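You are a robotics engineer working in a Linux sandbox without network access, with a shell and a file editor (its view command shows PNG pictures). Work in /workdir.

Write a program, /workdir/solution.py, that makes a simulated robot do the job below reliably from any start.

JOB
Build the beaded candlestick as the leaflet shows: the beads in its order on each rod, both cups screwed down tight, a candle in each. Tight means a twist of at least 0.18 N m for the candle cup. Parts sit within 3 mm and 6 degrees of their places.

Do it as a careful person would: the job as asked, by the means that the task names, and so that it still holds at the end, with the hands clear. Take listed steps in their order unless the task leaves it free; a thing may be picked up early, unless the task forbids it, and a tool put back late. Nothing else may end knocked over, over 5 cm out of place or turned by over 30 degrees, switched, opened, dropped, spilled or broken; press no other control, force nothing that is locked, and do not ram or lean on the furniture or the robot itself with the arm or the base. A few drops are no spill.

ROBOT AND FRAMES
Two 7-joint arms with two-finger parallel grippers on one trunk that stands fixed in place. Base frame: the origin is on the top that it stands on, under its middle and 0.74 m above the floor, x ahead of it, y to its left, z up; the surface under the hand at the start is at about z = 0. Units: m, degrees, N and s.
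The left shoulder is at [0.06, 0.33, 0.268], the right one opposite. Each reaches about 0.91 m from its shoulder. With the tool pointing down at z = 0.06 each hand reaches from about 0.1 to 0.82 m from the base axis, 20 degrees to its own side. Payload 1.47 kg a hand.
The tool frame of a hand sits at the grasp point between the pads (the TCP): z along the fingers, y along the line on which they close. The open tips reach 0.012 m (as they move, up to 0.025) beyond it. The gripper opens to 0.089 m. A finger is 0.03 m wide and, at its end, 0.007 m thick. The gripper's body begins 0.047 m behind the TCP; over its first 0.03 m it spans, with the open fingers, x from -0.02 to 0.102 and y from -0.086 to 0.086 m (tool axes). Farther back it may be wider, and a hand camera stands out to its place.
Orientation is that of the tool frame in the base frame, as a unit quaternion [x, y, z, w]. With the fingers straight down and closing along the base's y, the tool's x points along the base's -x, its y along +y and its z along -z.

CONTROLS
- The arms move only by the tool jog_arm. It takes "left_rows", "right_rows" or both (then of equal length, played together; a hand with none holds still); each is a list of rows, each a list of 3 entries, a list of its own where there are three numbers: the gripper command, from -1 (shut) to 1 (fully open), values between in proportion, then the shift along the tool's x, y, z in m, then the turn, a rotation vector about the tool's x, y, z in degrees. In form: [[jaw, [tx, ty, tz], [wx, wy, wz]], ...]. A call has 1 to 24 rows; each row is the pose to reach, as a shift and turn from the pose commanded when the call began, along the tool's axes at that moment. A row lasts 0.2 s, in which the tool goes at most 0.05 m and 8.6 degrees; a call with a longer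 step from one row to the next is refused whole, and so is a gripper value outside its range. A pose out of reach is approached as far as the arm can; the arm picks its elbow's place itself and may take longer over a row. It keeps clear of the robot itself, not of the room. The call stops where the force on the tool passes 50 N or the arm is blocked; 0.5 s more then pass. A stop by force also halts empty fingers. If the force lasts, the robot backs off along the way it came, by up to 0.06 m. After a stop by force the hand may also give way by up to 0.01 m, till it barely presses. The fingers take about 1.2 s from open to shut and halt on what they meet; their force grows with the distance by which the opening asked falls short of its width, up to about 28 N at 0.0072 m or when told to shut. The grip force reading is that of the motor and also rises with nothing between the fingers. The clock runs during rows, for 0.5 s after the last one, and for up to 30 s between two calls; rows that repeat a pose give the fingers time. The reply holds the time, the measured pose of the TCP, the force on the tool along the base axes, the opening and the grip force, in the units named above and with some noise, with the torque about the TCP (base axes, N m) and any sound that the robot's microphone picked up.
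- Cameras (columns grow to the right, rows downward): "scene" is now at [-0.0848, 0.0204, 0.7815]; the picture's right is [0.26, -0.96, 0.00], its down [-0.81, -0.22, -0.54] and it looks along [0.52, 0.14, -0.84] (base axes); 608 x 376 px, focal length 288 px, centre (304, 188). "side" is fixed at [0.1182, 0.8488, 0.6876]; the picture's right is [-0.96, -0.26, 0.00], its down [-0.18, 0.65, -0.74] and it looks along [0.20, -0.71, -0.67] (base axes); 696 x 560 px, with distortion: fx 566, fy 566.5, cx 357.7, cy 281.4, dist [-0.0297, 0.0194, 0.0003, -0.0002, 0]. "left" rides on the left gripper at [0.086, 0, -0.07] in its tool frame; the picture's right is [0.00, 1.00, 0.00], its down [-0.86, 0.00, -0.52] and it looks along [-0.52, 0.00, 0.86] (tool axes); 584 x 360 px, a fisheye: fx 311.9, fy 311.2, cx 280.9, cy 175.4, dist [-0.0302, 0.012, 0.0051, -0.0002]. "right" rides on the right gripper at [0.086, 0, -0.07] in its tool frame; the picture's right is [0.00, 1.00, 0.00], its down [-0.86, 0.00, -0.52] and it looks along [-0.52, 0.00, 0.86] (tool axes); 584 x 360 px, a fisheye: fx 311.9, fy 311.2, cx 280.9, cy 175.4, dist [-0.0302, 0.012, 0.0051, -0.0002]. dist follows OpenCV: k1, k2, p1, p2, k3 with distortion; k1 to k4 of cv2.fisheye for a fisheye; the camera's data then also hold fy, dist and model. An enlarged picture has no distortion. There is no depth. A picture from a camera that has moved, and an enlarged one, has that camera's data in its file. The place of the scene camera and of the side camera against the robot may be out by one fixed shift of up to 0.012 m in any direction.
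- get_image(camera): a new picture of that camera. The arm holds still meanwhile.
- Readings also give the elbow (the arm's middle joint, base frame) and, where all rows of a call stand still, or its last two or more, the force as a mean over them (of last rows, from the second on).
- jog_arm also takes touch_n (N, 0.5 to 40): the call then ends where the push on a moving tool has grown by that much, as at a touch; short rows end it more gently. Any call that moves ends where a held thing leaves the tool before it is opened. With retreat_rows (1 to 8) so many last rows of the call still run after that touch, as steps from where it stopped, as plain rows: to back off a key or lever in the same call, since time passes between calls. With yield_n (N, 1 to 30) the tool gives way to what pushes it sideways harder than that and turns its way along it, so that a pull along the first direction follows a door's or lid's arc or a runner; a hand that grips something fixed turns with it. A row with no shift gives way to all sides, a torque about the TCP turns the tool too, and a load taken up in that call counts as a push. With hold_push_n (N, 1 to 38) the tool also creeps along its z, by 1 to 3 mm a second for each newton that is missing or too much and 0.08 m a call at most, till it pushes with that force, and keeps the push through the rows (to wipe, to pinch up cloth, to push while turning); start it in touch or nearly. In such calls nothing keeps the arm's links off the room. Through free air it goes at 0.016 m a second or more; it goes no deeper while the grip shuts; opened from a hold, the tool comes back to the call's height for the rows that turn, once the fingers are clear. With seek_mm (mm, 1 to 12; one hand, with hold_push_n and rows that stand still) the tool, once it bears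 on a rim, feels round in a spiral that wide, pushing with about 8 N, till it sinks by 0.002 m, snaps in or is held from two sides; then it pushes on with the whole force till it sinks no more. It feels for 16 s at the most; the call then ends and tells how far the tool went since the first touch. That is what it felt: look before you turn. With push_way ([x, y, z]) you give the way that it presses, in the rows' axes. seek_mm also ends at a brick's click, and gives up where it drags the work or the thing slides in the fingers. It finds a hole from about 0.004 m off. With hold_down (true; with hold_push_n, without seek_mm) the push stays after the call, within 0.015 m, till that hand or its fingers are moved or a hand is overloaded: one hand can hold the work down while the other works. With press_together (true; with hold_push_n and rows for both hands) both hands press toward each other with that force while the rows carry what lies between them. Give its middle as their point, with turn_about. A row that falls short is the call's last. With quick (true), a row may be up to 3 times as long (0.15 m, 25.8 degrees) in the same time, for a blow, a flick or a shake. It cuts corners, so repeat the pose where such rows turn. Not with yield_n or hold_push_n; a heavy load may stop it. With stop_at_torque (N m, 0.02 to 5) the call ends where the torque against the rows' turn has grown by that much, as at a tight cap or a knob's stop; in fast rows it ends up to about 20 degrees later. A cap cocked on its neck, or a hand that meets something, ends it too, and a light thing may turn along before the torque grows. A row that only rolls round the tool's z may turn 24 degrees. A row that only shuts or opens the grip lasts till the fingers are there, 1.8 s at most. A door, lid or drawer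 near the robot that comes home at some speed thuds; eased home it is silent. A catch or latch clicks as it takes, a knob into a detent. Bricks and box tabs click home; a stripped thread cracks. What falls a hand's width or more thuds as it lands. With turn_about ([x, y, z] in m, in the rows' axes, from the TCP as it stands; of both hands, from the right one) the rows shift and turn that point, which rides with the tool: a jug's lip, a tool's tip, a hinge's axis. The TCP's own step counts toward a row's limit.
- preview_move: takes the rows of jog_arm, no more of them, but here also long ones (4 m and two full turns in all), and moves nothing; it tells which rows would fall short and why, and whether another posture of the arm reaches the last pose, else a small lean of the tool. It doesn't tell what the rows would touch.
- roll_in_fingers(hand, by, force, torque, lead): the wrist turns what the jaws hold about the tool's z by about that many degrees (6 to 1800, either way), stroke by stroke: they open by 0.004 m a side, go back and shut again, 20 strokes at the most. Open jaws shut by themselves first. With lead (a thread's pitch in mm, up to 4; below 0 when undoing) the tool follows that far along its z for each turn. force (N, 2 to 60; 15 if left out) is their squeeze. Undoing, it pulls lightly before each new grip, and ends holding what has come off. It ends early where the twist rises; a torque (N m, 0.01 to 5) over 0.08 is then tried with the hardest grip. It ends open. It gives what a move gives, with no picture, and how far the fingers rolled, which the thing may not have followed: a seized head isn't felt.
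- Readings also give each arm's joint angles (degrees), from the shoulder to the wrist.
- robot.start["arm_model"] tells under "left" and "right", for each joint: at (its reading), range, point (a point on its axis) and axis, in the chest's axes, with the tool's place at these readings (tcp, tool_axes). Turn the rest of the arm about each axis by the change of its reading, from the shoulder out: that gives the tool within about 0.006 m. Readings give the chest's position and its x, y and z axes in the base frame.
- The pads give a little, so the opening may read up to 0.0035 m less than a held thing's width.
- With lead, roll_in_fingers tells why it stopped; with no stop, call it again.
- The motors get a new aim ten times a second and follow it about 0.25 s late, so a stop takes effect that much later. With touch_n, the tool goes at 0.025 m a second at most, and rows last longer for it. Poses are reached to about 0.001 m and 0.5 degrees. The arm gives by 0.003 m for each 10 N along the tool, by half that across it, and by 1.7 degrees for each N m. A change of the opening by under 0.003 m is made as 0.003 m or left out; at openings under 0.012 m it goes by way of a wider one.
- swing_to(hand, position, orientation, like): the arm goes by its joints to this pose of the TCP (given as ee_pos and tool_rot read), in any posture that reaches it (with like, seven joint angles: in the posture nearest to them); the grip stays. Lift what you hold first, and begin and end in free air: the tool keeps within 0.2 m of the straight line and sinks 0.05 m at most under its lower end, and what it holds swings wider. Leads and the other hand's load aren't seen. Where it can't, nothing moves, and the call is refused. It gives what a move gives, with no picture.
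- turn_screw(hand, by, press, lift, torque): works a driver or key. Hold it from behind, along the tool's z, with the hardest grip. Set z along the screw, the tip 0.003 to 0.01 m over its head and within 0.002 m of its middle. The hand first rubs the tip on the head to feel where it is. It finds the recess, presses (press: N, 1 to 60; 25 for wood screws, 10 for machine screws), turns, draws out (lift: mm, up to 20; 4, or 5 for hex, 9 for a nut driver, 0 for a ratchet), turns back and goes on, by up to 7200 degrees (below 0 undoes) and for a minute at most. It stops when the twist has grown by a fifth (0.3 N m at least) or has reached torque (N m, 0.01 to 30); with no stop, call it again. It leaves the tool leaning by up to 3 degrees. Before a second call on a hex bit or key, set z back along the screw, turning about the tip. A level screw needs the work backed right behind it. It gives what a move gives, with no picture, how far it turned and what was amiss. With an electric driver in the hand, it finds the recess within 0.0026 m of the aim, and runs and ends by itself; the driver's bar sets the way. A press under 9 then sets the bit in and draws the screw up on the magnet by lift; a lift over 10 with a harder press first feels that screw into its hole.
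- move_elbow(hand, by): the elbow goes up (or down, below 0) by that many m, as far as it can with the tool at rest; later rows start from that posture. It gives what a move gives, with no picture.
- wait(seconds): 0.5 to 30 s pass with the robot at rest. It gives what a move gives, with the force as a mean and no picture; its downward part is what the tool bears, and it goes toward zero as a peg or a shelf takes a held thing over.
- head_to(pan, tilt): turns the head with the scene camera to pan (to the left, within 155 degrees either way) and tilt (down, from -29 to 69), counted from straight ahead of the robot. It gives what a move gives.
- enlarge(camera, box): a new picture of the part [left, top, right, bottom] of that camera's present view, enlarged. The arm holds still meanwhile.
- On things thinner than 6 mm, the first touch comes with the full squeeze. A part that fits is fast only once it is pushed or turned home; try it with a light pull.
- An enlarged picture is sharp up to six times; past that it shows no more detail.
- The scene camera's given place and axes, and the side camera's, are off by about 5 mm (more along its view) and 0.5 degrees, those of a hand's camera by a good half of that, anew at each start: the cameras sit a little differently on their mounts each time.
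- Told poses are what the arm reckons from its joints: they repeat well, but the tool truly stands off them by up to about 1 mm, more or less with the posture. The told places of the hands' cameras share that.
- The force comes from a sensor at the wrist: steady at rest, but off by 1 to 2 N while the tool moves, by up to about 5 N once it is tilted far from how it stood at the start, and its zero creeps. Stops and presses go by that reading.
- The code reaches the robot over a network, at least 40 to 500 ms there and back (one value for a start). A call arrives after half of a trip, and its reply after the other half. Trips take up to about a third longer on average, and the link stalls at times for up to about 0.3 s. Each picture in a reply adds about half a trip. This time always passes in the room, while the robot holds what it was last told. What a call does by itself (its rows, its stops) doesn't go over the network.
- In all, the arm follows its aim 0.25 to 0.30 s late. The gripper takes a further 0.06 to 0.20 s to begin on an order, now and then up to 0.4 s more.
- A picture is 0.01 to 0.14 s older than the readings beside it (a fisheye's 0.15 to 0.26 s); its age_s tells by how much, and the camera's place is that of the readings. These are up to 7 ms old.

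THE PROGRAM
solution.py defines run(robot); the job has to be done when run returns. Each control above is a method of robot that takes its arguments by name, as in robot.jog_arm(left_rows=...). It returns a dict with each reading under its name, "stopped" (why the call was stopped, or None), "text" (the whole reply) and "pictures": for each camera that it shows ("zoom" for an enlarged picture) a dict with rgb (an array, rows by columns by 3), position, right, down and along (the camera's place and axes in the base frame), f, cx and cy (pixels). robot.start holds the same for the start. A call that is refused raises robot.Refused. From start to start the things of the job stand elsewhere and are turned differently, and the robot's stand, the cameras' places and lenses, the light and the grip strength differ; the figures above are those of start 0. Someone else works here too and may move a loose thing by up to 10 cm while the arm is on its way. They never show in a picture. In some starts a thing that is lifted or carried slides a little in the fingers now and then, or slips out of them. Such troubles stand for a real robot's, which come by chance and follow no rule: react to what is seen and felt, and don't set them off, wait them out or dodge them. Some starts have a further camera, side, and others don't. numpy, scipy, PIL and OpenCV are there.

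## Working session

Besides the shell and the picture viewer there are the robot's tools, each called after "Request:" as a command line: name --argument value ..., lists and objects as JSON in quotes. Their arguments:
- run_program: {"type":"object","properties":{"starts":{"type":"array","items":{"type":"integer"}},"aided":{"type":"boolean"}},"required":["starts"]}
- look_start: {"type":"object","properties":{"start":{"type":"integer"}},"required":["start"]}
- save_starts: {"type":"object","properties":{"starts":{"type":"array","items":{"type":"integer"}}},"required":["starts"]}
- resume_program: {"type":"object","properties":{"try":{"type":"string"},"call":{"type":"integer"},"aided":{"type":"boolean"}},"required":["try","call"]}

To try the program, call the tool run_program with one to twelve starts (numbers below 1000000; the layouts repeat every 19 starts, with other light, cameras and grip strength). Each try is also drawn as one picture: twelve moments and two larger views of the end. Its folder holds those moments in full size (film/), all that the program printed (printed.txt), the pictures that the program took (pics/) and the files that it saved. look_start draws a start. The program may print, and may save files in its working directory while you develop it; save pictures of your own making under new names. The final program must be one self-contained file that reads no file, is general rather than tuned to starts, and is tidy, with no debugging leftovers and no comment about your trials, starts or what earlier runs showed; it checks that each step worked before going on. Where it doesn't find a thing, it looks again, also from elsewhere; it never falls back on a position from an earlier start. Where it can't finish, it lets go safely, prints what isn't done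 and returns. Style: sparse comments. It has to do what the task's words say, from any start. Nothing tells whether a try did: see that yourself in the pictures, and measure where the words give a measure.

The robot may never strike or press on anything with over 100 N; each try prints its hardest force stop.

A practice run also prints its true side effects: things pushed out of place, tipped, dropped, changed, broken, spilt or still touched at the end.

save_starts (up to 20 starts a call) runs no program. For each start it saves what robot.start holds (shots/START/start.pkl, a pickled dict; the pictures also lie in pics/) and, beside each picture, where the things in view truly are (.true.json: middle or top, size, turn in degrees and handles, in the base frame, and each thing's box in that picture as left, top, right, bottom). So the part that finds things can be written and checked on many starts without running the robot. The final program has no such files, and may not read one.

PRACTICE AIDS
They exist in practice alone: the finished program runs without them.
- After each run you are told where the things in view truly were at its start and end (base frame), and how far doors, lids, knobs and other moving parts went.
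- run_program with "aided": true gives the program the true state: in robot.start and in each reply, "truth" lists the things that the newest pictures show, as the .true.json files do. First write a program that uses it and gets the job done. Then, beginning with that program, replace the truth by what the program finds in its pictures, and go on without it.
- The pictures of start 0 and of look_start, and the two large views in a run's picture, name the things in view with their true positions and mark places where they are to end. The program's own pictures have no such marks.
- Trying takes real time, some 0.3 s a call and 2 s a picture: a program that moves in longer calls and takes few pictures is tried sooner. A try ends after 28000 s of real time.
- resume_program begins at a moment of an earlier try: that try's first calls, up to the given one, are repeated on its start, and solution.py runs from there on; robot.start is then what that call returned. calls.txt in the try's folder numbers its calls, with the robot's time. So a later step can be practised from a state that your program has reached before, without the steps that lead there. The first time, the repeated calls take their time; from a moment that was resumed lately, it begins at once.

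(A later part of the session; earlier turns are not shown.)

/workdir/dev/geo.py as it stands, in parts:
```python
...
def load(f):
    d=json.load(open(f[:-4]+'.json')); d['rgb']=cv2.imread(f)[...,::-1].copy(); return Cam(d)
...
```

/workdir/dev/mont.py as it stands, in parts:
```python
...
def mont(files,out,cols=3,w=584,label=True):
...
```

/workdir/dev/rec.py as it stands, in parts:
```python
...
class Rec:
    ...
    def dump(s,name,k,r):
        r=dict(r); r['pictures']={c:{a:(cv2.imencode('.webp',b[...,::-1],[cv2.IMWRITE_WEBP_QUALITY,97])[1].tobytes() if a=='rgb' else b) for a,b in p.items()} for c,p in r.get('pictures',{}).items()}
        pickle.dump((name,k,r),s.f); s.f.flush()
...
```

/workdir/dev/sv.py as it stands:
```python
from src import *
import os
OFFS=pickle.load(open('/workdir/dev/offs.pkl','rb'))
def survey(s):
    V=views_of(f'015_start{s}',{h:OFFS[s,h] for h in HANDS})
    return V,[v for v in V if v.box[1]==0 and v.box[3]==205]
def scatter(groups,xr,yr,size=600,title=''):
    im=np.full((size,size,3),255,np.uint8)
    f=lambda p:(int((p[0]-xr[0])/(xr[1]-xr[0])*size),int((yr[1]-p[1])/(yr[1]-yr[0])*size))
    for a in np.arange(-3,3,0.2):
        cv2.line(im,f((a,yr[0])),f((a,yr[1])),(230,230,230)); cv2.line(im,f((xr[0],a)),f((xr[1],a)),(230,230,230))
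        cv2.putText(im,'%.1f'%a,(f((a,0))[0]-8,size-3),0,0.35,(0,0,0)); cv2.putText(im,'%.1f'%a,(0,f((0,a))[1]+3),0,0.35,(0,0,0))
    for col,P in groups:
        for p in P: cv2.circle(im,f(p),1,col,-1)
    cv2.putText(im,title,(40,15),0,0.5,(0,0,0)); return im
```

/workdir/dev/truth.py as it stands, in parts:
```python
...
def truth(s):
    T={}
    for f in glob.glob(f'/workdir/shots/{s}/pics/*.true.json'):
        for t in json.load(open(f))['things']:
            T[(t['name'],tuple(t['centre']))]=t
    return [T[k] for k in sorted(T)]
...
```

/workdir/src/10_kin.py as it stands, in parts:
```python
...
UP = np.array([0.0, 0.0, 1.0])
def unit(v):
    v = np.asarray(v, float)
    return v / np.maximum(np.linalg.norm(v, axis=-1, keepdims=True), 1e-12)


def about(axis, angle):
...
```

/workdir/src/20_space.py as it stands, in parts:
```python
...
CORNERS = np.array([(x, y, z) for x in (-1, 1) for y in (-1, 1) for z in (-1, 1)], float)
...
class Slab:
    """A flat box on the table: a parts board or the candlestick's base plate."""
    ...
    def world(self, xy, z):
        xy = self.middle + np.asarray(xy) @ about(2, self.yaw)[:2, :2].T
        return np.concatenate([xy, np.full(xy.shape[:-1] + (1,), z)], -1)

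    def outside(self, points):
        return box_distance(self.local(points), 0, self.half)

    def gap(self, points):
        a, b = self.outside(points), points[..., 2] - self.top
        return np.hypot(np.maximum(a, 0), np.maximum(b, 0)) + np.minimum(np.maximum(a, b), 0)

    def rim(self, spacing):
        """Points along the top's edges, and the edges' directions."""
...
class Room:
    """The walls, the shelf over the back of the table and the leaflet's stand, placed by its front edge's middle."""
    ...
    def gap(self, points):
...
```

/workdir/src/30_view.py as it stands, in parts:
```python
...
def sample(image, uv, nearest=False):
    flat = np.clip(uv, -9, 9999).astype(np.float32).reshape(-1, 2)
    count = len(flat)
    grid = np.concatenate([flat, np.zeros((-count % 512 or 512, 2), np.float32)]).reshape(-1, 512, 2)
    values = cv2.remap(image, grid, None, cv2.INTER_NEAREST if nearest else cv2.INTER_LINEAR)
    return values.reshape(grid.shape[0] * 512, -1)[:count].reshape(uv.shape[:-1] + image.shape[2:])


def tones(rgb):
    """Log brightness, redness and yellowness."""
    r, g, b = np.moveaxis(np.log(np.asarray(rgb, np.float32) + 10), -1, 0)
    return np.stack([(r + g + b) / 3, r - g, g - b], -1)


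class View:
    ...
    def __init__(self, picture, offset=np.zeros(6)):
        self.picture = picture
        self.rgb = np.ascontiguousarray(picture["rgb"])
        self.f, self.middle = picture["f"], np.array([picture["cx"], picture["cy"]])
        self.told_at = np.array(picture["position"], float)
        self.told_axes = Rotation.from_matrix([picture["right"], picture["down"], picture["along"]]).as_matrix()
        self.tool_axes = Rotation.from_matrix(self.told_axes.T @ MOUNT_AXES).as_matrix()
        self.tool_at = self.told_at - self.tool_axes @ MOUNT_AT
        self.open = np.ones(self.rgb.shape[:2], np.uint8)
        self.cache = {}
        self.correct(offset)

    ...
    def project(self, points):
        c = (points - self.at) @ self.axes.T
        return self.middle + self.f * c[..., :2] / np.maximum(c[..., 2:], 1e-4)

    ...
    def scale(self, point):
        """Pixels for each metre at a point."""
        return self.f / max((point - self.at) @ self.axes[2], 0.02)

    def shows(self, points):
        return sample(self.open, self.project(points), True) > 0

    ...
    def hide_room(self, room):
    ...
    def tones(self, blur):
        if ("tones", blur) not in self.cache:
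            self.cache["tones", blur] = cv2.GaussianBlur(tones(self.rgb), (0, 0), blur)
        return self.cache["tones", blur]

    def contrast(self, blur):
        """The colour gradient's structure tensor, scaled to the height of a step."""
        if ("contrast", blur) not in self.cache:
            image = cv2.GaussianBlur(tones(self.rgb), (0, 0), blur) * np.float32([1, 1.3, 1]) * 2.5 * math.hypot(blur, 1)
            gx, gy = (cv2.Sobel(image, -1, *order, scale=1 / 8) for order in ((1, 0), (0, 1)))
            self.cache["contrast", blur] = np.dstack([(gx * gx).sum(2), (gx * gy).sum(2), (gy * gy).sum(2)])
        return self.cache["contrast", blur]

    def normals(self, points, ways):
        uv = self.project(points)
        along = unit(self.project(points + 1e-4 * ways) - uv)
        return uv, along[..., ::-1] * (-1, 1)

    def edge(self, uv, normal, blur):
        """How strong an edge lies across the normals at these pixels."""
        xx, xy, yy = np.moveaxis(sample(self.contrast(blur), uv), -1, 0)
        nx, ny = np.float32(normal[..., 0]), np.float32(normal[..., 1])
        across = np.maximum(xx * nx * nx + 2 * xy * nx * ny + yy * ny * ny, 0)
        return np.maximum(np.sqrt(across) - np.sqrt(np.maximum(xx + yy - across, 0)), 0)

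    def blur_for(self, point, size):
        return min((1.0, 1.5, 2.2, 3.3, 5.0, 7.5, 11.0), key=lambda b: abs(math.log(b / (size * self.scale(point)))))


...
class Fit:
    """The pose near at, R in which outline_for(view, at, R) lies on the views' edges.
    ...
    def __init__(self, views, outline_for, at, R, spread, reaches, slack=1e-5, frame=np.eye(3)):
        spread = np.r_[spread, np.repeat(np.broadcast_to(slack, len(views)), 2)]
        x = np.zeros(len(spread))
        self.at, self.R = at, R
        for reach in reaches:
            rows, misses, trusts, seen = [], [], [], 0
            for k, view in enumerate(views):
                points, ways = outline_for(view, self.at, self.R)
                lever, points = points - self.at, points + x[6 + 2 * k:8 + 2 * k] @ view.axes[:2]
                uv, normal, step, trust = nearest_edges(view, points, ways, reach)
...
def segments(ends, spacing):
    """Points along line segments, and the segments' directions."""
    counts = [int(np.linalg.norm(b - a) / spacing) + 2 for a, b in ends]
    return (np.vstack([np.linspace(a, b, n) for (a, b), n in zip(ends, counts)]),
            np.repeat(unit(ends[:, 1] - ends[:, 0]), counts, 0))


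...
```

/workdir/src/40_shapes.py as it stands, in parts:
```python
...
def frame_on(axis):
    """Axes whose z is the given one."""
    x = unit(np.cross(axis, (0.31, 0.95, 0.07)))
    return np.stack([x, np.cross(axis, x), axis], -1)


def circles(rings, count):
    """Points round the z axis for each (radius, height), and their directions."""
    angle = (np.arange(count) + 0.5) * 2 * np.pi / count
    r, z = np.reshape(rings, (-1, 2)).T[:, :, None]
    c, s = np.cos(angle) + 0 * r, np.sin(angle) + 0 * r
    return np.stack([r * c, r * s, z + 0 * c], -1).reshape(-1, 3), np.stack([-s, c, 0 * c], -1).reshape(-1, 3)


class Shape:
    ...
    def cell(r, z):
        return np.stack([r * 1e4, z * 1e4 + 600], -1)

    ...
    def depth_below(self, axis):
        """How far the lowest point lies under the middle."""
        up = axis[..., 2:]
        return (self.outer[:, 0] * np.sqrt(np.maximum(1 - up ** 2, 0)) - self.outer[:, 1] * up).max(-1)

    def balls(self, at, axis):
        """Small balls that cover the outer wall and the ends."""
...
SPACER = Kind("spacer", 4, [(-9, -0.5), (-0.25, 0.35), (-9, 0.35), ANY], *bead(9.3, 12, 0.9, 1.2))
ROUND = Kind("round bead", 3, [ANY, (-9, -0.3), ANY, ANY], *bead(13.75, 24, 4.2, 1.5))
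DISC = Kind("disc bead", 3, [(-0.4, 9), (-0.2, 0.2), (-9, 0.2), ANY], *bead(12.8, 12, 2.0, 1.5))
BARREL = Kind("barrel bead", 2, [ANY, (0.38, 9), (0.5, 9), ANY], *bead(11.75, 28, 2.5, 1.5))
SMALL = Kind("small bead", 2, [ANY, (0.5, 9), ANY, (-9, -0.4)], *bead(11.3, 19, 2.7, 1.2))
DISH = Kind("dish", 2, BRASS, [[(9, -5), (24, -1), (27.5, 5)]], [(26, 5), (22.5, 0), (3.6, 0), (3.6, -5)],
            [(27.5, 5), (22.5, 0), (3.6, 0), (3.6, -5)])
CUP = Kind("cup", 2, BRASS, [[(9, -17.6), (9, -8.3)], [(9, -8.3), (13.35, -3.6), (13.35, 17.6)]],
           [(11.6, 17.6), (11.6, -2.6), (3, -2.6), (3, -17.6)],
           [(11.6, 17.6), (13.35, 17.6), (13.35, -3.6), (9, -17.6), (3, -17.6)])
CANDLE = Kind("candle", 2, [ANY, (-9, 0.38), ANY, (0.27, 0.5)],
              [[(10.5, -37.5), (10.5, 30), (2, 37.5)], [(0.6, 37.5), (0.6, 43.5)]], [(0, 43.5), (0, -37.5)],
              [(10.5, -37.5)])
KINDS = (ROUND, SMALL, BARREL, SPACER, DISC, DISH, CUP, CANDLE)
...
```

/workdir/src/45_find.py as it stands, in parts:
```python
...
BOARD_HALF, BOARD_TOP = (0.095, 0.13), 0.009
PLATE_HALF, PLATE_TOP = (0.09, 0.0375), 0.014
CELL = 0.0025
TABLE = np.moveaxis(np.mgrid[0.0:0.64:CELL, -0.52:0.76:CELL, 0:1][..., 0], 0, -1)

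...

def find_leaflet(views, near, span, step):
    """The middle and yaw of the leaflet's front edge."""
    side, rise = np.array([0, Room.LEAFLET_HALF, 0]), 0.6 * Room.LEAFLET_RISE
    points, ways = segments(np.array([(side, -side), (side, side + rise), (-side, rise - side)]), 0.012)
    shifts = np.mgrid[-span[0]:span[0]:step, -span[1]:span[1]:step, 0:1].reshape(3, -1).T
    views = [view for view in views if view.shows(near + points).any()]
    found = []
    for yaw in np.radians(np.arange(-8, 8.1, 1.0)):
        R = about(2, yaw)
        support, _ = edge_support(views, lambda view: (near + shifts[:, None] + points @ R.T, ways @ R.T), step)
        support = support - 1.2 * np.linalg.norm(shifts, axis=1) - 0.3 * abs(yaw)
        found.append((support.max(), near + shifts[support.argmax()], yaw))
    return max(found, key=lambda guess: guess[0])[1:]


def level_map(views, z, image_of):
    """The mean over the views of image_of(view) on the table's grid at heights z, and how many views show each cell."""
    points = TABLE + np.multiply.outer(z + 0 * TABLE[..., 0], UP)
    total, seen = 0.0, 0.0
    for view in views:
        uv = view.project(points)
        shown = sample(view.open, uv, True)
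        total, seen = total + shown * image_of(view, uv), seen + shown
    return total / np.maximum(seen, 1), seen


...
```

View /workdir/view/a.png

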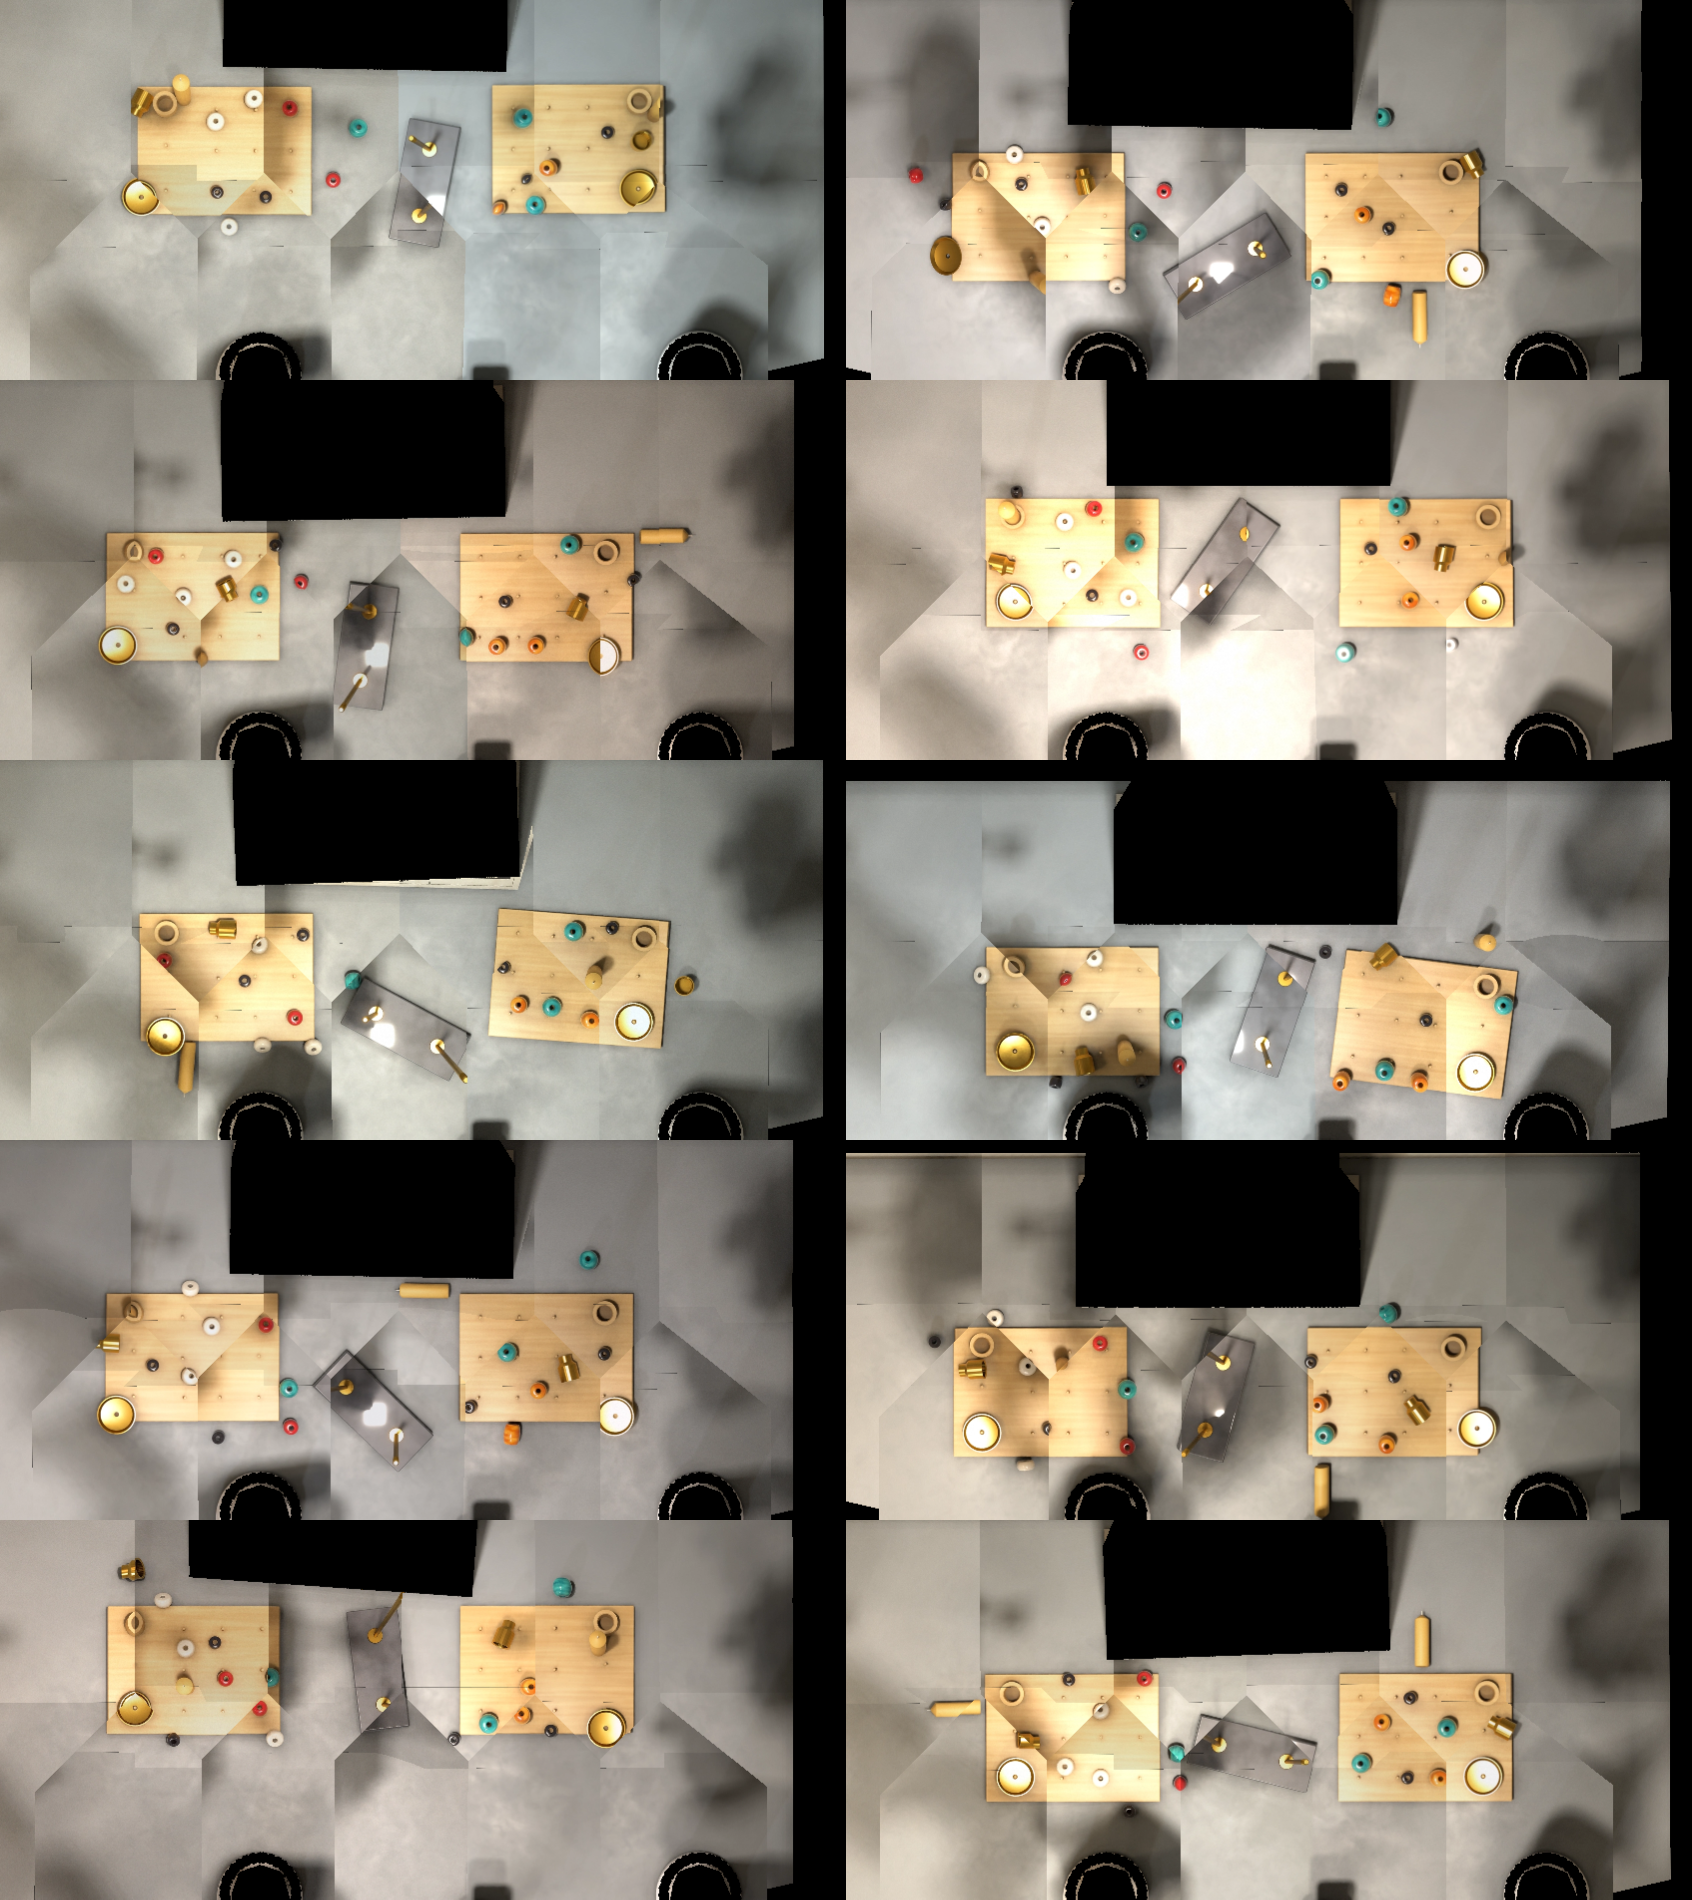

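```bash
cd /workdir; python3 - <<'E'
s=open('src/45_find.py').read()
a=s.index('def level_map(')
s=s[:a]+'''def level_map(views, z, value):
    """The mean over the views of value(view, points) on the table's grid at heights z, and how many views show each cell."""
    points = TABLE + np.multiply.outer(z + 0 * TABLE[..., 0], UP)
    total, seen = np.zeros(TABLE.shape[:2], complex), np.zeros(TABLE.shape[:2])
    for view in views:
        shown = view.shows(points)
        if shown.any():
            total[shown] += value(view, points[shown])
            seen += shown
    return total / np.maximum(seen, 1), seen


def slab_guesses(views, half, top, taken, count):
    """The best places for a flat box's outline, by edges that don't belong to the slabs already taken."""
    def lines(view, points):
        blur = view.blur_for(view.at * (1, 1, 0), 0.001)
        strengths = [view.edge(*view.normals(points, about(2, a)[:, 0]), blur) for a in np.arange(4) * np.pi / 4]
        field = np.dot(np.transpose(strengths), (1, 1j, -1, -1j))
        return field / (np.abs(field) + 0.06)

    field, _ = level_map(views, top, lines)
    for slab in taken:
        field[slab.outside(TABLE) < 0.006] = 0
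    reach = int(np.hypot(*half) / CELL) + 2
    yaws, scores = np.radians(np.arange(-90, 90, 2.0)), []
    for yaw in yaws:
        points, ways = Slab((0, 0), yaw, half, top).rim(CELL / 2)
        kernel = np.zeros((2 * reach + 1,) * 2, np.float32)
        np.add.at(kernel, tuple(np.round(points[:, :2] / CELL).astype(int).T + reach), np.round((ways @ about(2, yaw))[:, 0] ** 2) * 2 - 1)
        scores.append(cv2.filter2D(np.float32((field * np.exp(-2j * yaw)).real), -1, kernel / len(points), borderType=cv2.BORDER_CONSTANT))
    scores, slabs = np.array(scores), []
    for _ in range(count):
        k, i, j = np.unravel_index(scores.argmax(), scores.shape)
        slabs.append(fit_slab(views, Slab(TABLE[i, j, :2], yaws[k], half, top), (0.003, 0.002, 0.0012)))
        slabs[-1].score = scores[k, i, j]
        scores[:, slabs[-1].outside(TABLE) < 0.6 * min(half)] = 0
    return slabs


def fit_slab(views, slab, reaches):
    points, ways = Slab((0, 0), 0, slab.half, 0).rim(0.004)
    fit = Fit(views, lambda view, at, R: (at + points @ R.T, ways @ R.T), np.r_[slab.middle, slab.top], about(2, slab.yaw),
              (0.004, 0.004, 1e-4, 1e-4, 1e-4, 0.04), reaches, 0.0005)
    return Slab(fit.at[:2], math.atan2(fit.R[1, 0], fit.R[0, 0]), slab.half, slab.top)
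'''
s=s.replace("np.mgrid[0.0:0.64:CELL, -0.52:0.76:CELL, 0:1]","np.mgrid[0.02:0.62:CELL, -0.5:0.74:CELL, 0:1]")
open('src/45_find.py','w').write(s)
s=open('src/30_view.py').read()
s=s.replace('''        spread = np.r_[spread, np.repeat(np.broadcast_to(slack, len(views)), 2)]''','''        views = [view for view in views if view.shows(outline_for(view, at, R)[0]).any()] or views[:1]
        spread = np.r_[spread, np.full(2 * len(views), slack)]''')
open('src/30_view.py','w').write(s)
E
cat > dev/t4.py <<'E'
from sv import *
ims=[];W=pickle.load(open('dev/worlds.pkl','rb'))
for s in range(10):
    V,T=survey(s); room=W[s][0]
    for v in T: v.hide_room(room)
    t1=time.time()
    B=slab_guesses(T,BOARD_HALF,BOARD_TOP,[],3); P=slab_guesses(T,PLATE_HALF,PLATE_TOP,B[:2],2)
    tb=[t for t in truth(s) if t['name'].startswith('candlest')][0]
    print(s,'%.1fs'%(time.time()-t1),*['[%s %.1f sc %.2f]'%(b.middle,np.degrees(b.yaw),b.score) for b in B+P],tb['centre'][:2],tb['yaw'])
    W[s]=(room,B[:2],P[0])
pickle.dump(W,open('dev/worlds.pkl','wb'))
E
python3 dev/t4.py
```

```text
0 3.8s [[ 0.3955 -0.1477] 0.1 sc 0.75] [[0.3932 0.3826] -0.1 sc 0.68] [[0.3811 0.1575] -90.1 sc 0.31] [[0.345  0.0828] -10.9 sc 0.60] [[0.5499 0.2979] 89.6 sc 0.25] [0.345, 0.081] -11.0
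1 4.0s [[ 0.2953 -0.1   ] 0.1 sc 0.65] [[0.2955 0.4315] 0.1 sc 0.64] [[ 0.5198 -0.1373] -89.9 sc 0.28] [[0.222  0.1502] -59.4 sc 0.61] [[ 0.5188 -0.0814] -1.7 sc 0.28] [0.222, 0.148] 121.0
2 3.5s [[ 0.2949 -0.1001] 0.0 sc 0.70] [[0.2958 0.4313] -0.0 sc 0.68] [[ 0.5193 -0.1356] -89.9 sc 0.30] [[0.223  0.1702] -7.5 sc 0.64] [[ 0.3051 -0.2746] -0.0 sc 0.28] [0.222, 0.17] 172.0
3 3.1s [[0.3451 0.38  ] -0.1 sc 0.77] [[ 0.3449 -0.1508] 0.1 sc 0.74] [[0.359  0.1093] 0.1 sc 0.28] [[0.3468 0.1508] -35.1 sc 0.55] [[ 0.543  -0.0646] 0.3 sc 0.24] [0.347, 0.151] 145.0
4 3.7s [[ 0.293  -0.1498] -4.3 sc 0.80] [[0.2946 0.3799] 0.1 sc 0.75] [[0.333  0.1104] -1.4 sc 0.37] [[0.2177 0.1099] 61.9 sc 0.62] [[ 0.5133 -0.0248] -0.9 sc 0.34] [0.217, 0.111] 62.0
5 3.7s [[0.2443 0.3807] 0.0 sc 0.77] [[ 0.2252 -0.1473] -7.3 sc 0.69] [[ 0.4445 -0.2196] 80.5 sc 0.32] [[0.2445 0.0803] -18.8 sc 0.63] [[0.2701 0.15  ] -18.8 sc 0.25] [0.245, 0.08] 161.0
6 3.1s [[ 0.2945 -0.0998] -0.0 sc 0.72] [[0.2948 0.432 ] -0.0 sc 0.70] [[0.5191 0.4713] -90.1 sc 0.29] [[0.2161 0.1623] 46.2 sc 0.62] [[ 0.4998 -0.0171] -2.0 sc 0.29] [0.216, 0.16] -134.0
7 2.8s [[0.2433 0.428 ] 0.2 sc 0.69] [[ 0.244  -0.1025] 0.1 sc 0.68] [[0.4962 0.5104] 0.4 sc 0.33] [[0.2375 0.1649] -15.0 sc 0.58] [[0.5508 0.4662] -89.7 sc 0.33] [0.237, 0.167] 165.0
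8 3.3s [[0.3936 0.4298] -0.0 sc 0.73] [[ 0.3943 -0.1003] -0.1 sc 0.71] [[ 0.5836 -0.1269] -0.0 sc 0.26] [[0.3938 0.1545] 6.9 sc 0.58] [[0.4098 0.0802] 6.8 sc 0.27] [0.395, 0.154] -173.0
9 3.1s [[0.294  0.3806] 0.1 sc 0.78] [[ 0.2946 -0.1495] 0.1 sc 0.77] [[0.3142 0.1121] 1.6 sc 0.27] [[0.2696 0.1101] 76.1 sc 0.65] [[0.3425 0.0921] 76.1 sc 0.28] [0.271, 0.11] -104.0
```

```bash
cd /workdir; python3 - <<'E'
s=open('src/45_find.py').read()
a=s.index('def find_leaflet('); b=s.index('def level_map(')
s=s[:a]+'''def find_leaflet(views, near, span, step):
    """The middle and yaw of the leaflet's front edge, by the paper being brighter than what lies round it."""
    side, rise = np.array([0, Room.LEAFLET_HALF, 0]), 0.6 * Room.LEAFLET_RISE
    points, ways = segments(np.array([(side + rise, side), (side, -side), (-side, rise - side)]), 0.012)
    inward = 0.8 * step * np.cross(unit(np.cross(rise, side)), ways)
    shifts = np.mgrid[-span[0]:span[0]:step, -span[1]:span[1]:step, 0:1].reshape(3, -1).T
    views = [view for view in views if view.shows(near + points).any()]
    found = []
    for yaw in np.radians(np.arange(-8, 8.1, 1.0)):
        pairs = near + shifts[:, None, None] + np.array([points + inward, points - inward]) @ about(2, yaw).T
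        total, seen = 0.0, 8
        for view in views:
            shown, bright = view.shows(pairs).all(1), sample(view.tones(1.5), view.project(pairs))[..., 0]
            total, seen = total + (shown * np.tanh(5 * (bright[:, 0] - bright[:, 1]))).sum(1), seen + shown.sum(1)
        score = total / seen - 1.2 * np.linalg.norm(shifts, axis=1) - 0.3 * abs(yaw)
        found.append((score.max(), near + shifts[score.argmax()], yaw))
    return max(found, key=lambda guess: guess[0])[1:]


'''+s[b:]
s+='''

def ground(slabs, points):
    """The height of what lies under the points."""
    return np.max([0 * points[..., 0]] + [slab.top * (slab.outside(points) < 0) for slab in slabs], 0)


def directions(tilts, step):
    """Unit vectors at the given tilts from the vertical, about a step apart (degrees)."""
    found = []
    for tilt in np.radians(tilts):
        yaws = np.linspace(0, 2 * np.pi, max(round(360 * math.sin(tilt) / step), 1), endpoint=False)
        found.append(about(2, yaws) @ (math.sin(tilt), 0, math.cos(tilt)))
    return np.vstack(found)


def likely_axes(kind):
    if kind.is_bead:
        axes = directions((0, 45, 90), 40)
        return axes[(axes[:, 2] > 0.1) | (axes[:, 1] > -0.01)]
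    return {DISH: directions((0, 24, 180), 18), CUP: directions((0, 90, 180), 24), CANDLE: directions((0, 90), 12)}[kind]


def resting_height(kind, slabs, at, axis):
    hull = kind.hull @ frame_on(axis).T
    return (ground(slabs, at[..., None, :] + hull) - hull[:, 2]).max(-1)


def colour_match(kind, view, points):
    tone = sample(view.tones(2.2), view.project(points)) - view.grey
    tone = np.concatenate([tone, tone[..., 2:] - tone[..., 1:2]], -1)
    inside = np.minimum(tone - kind.colour[:, 0], kind.colour[:, 1] - tone) / (0.3, 0.1, 0.1, 0.08)
    return np.clip(inside.min(-1) + 0.5, 0, 1)


def colour_share(kind, views, at, axis):
    """How much of a part's body has its kind's colour."""
    heights = np.linspace(kind.bottom, -kind.bottom, 7)[1:-1]
    radii = 0.72 * np.interp(heights, *kind.outer.T[::-1])
    points = at + circles(np.column_stack([radii, heights]), 10)[0] @ frame_on(axis).T
    return (sum((colour_match(kind, view, points) * view.shows(points)).sum() for view in views)
            / (sum(view.shows(points).sum() for view in views) + 5))


def pose_scores(shape, views, at, axes, size):
    """For n poses, the length of outline that lies on edges less that which doesn't, and the share that does."""
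    total, found, seen = np.zeros((3, len(at)))
    for view in views:
        rows = np.flatnonzero(np.abs(view.project(at) - view.middle).max(1) < 0.56 * view.rgb.shape[1])
        for part in np.array_split(rows, len(rows) // 3000 + 1) if len(rows) else ():
            points, ways, length = shape.edges(view, at[part], axes[part])
            uv, normal = view.normals(points, ways)
            strength, shown = view.edge(uv, normal, view.blur_for(at[part[0]], size)), sample(view.open, uv, True)
            support = (shown * strength / (strength + 0.15)).mean(-1)
            total[part] += length * (support - 0.25 * shown.mean(-1))
            found[part] += support
            seen[part] += shown.mean(-1)
    return total / (seen + 0.5), found / (seen + 0.15)


class Part:
    def __init__(self, kind, at, axis, edges=0.0, colour=0.0):
        self.kind, self.at, self.axis, self.edges, self.colour = kind, at, axis, edges, colour
        self.balls = kind.balls(at, axis)
        self.failures = 0

    @property
    def score(self):
        return self.edges * min(self.colour / 0.5, 1) ** 0.7


def locate(kind, views, at, axes, span, slack=0.0005):
    """The part near a place, with its axis near one of the given ones."""
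    views = [view for view in views if view.shows(at + kind.hull).any()]
    step = max(span / 2, 0.0015)
    shifts = step * np.mgrid[-2:3, -2:3, -1:2].reshape(3, -1).T * (1, 1, 1.5)
    coarse, _ = pose_scores(kind, views, np.tile(at + shifts, (len(axes), 1)), np.repeat(axes, len(shifts), 0), step / 2)
    coarse, fits = coarse.reshape(len(axes), -1), []
    for _ in range(min(3, len(axes))):
        k, i = np.unravel_index(coarse.argmax(), coarse.shape)
        fits.append(Fit(views, kind.outline, at + shifts[i], frame_on(axes[k]), [0.003] * 3 + [0.25] * 3,
                        (0.002, 0.0014, 0.001, 0.0007, 0.0006), slack))
        alike = axes @ axes[k]
        coarse[(np.abs(alike) if kind.is_bead else alike) > 0.9] = -1
    fine, _ = pose_scores(kind, views, np.array([fit.at for fit in fits]), np.array([fit.R[:, 2] for fit in fits]), 0.0005)
    fit = fits[fine.argmax()]
    return Part(kind, fit.at, fit.R[:, 2], fit.share, colour_share(kind, views, fit.at, fit.R[:, 2]))


def nearby_axes(kind, axis):
    if kind.is_bead:
        return directions(np.arange(0, 91, 22.5), 22.5)
    axes = directions((0, 12, 24), 12) @ frame_on(axis).T
    return axes if kind is DISH else np.vstack([axes[:7], -axes[:7]])


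def candidates(kind, views, slabs, free, count):
    """The most likely parts of a kind on the free cells of the table's grid."""
    cells, places, axes, cues = [], [], [], {}
    for axis in likely_axes(kind):
        level = 0.01 if kind.is_bead else round(float(kind.depth_below(axis)), 2)
        if level not in cues:
            cue, _ = level_map(views, ground(slabs, TABLE) + level, lambda view, points: colour_match(kind, view, points))
            cues[level] = cv2.GaussianBlur(cue.real, (0, 0), 0.3 * kind.radius / CELL)
        cue = cues[level] * free
        spots = (cue > 0.22) & (cue > 0.6 * cv2.dilate(cue, np.ones((9, 9))))
        at = TABLE[spots] + np.multiply.outer(ground(slabs, TABLE[spots]) + kind.depth_below(axis), UP)
        cells.append(cue[spots])
        places.append(at)
        axes.append(axis + 0 * at)
    cues, places, axes = (np.concatenate(values) for values in (cells, places, axes))
    score = pose_scores(kind, views, places, axes, 0.0012)[0] * np.minimum(cues, 0.6)
    found = []
    while len(found) < count and len(score) and score.max() > 0:
        best = score.argmax()
        found.append(locate(kind, views, places[best], nearby_axes(kind, axes[best]), 0.003))
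        score[np.linalg.norm((places - places[best])[:, :2], axis=1) < 1.1 * kind.radius] = 0
    return found


def overlap(a, b):
    """Whether two parts would take up the same room."""
    cores = [part.at + np.linspace(-1, 1, 7)[:, None] * part.axis * max(part.kind.height / 2 - 0.008, 0) for part in (a, b)]
    apart = np.linalg.norm((cores[0][:, None] - cores[1])[..., :2], axis=2).min()
    return apart < 0.65 * (a.kind.radius + b.kind.radius)


def find_parts(views, slabs, free, wanted):
    """Up to the wanted number of each kind, the surest first."""
    def busy(view, points):
        xx, _, yy = sample(view.contrast(view.blur_for(view.at * (1, 1, 0), 0.0012)), view.project(points)).T
        return (xx + yy) / (xx + yy + 0.15 ** 2)

    edges, _ = level_map(views, ground(slabs, TABLE) + 0.01, busy)
    near_edges = {kind: cv2.GaussianBlur(edges.real, (0, 0), 0.7 * kind.radius / CELL) > 0.12 for kind in KINDS}
    guesses = [part for kind, count in wanted.items() if count
               for part in candidates(kind, views, slabs, free & near_edges[kind], count + 3)]
    parts = []
    for part in sorted(guesses, key=lambda part: -part.score):
        if (part.score > 0.2 and sum(p.kind is part.kind for p in parts) < wanted[part.kind]
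                and not any(overlap(part, p) for p in parts)):
            parts.append(part)
    return parts, guesses


def set_grey(views):
    """Takes each view's exposure from its median, and each camera's colour cast from the bare table."""
    grid, casts = TABLE[20:180:4, ::4], {}
    for camera in {view.camera for view in views}:
        tone = np.vstack([sample(v.tones(1.5), v.project(grid))[v.shows(grid)] for v in views if v.camera == camera])
        tone = tone[tone[:, 0] < 5.45]
        casts[camera] = np.median(tone[tone[:, 2] <= np.median(tone[:, 2])], 0)[1:]
    return casts
'''
open('src/45_find.py','w').write(s)
s=open('src/30_view.py').read()
s=s.replace('''        self.cache = {}
''','''        self.grey = np.array([np.median(tones(self.rgb[::8, ::8])[..., 0]), 0.03, 0.04])
        self.cache = {}
''')
open('src/30_view.py','w').write(s)
E
cat >> dev/sv.py <<'E'
def draw(v,shape,at,axis,half=None,size=150,text=''):
    c=v.project(at); half=half or 1.5*shape.size*v.scale(at); k=size/2/half
    M=np.array([[k,0,size/2-k*c[0]],[0,k,size/2-k*c[1]]]); im=cv2.warpAffine(v.rgb[...,::-1].copy(),M,(size,size),flags=cv2.INTER_CUBIC)
    for p in v.project(shape.edges(v,at,axis)[0])@M[:,:2].T+M[:,2]: cv2.circle(im,tuple(int(a*8) for a in p),6,(255,0,255),-1,cv2.LINE_AA,3)
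    for i,t in enumerate(text.split('\n')): cv2.putText(im,t,(2,11+11*i),0,0.36,(255,0,0),1,cv2.LINE_AA)
    return im
def bestview(T,at): return max(T,key=lambda v:v.shows(at+0.015*CORNERS).sum()+unit(v.at-at)[2]*0.5)
NAME={'spacer':SPACER,'round':ROUND,'disc':DISC,'barrel':BARREL,'small':SMALL,'drip':DISH,'beeswax':CANDLE}
E
cat > dev/t5.py <<'E'
from sv import *
W=pickle.load(open('dev/worlds.pkl','rb')); ims=[]
for s in map(int,sys.argv[1:]):
    V,T=survey(s); room,B,P=W[s]; t0=time.time()
    lf=find_leaflet(T,room.leaflet,(0.03,0.03),0.003); room=Room(room.side_wall,room.back_wall,*lf)
    for v in T: v.hide_room(room)
    casts=set_grey(T)
    for v in T: v.grey[1:]=casts[v.camera]
    free=(room.gap(TABLE)>0.005)
    for y in(-0.05,0.05): free&=np.linalg.norm((TABLE-P.world((y,0),0))[...,:2],axis=-1)>0.018
    t1=time.time(); parts,guesses=find_parts(T,B+[P],free,{k:k.count for k in KINDS})
    print(s,'leaflet',lf[0][:2],np.degrees(lf[1]).round(),'%.1fs %.1fs'%(t1-t0,time.time()-t1),len(parts))
    for k in KINDS:
        line=''
        for p in sorted([g for g in guesses if g.kind is k],key=lambda g:-g.score):
            tr=[t for t in truth(s) if NAME.get(t['name'].split()[0]) is k and np.linalg.norm(p.at-t['centre'])<0.01]
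            line+=' %s%.2f/%.2f'%('*' if p in parts else '',p.edges,p.colour)
            if tr:
                tl=np.degrees(np.arccos(abs(p.axis[2]))); tt=min(tr[0]['tilt'],180-tr[0]['tilt'])
                line+='(%.1f %+.1f %.0f)'%(np.linalg.norm((p.at-tr[0]['centre'])[:2])*1000,(p.at[2]-tr[0]['centre'][2])*1000,tl-tt)
            if p in parts: ims.append(draw(bestview(T,p.at),k,p.at,p.axis,size=170,text='%d %s\n%.2f'%(s,k.name,p.score)))
        print('  ',k.name[:6].ljust(6),line)
mont(ims,'view/a.png',10,170)
E
python3 dev/t5.py 0 3
```

```text
0 leaflet [0.521 0.173] -1.0 1.0s 22.3s 19
   round   *0.55/0.95(1.8 -4.2 2) *0.53/0.92(1.9 -2.7 3) *0.47/0.94(2.5 -3.6 3)
   small   *0.54/0.96(2.9 -3.0 2) *0.42/0.97(2.5 +0.1 5)
   barrel  *0.60/0.58(1.3 -2.7 5) *0.59/0.83(2.2 -0.9 2) 0.27/0.34 0.34/0.20 0.17/0.21
   spacer  *0.55/0.87(2.8 -1.2 9) *0.53/0.85(2.8 +0.8 5) *0.48/0.88(2.0 -2.3 19) *0.45/0.82 0.22/0.51 0.14/0.80 0.31/0.07
   disc b  *0.73/0.91(2.8 -1.0 1) *0.71/0.97(2.6 -0.2 4) *0.58/0.96(2.5 +1.2 4) 0.36/0.41 0.27/0.54 0.26/0.56
   dish    *0.57/0.58 *0.57/0.36(2.1 +2.8 2) 0.23/0.72 0.14/0.52 0.14/0.47
   cup     *0.46/0.95 0.36/0.92 0.29/0.87 0.36/0.30 0.16/0.79
   candle  *0.75/0.93(2.0 -8.8 0) *0.66/0.74 0.25/0.32 0.13/0.32 0.20/0.16
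3 leaflet [0.466 0.116] 0.0 0.8s 26.9s 19
   round   *0.58/0.80(1.2 -4.4 5) *0.49/0.96(2.3 -4.6 1) *0.45/0.95(0.8 -3.3 4)
   small   *0.46/0.93(1.4 -4.2 6) *0.46/0.84(1.9 +0.0 4)
   barrel  *0.57/0.65(2.1 -1.7 3) *0.53/0.65(2.4 -3.1 3) 0.37/0.23 0.29/0.17 0.23/0.16
   spacer  *0.58/0.85 *0.56/0.84(0.5 -1.6 9) *0.51/0.66(2.8 -5.9 13) *0.45/0.73(0.7 -3.2 2) 0.19/0.49 0.11/0.80 0.08/0.64
   disc b  *0.69/0.97(0.8 -2.9 3) *0.57/0.97(0.2 -2.8 6) *0.43/0.97(0.3 -1.1 8) 0.29/0.64 0.27/0.61 0.36/0.17
   dish    *0.44/0.48 *0.37/0.41(2.6 +2.5 5) 0.20/0.44 0.14/0.63 0.13/0.38
   cup     *0.62/0.82 0.30/0.61 0.27/0.89 0.23/0.95 0.29/0.14
   candle  *0.50/0.71 *0.38/0.89(2.0 -4.0 2) 0.21/0.30 0.17/0.33 0.08/0.43
```

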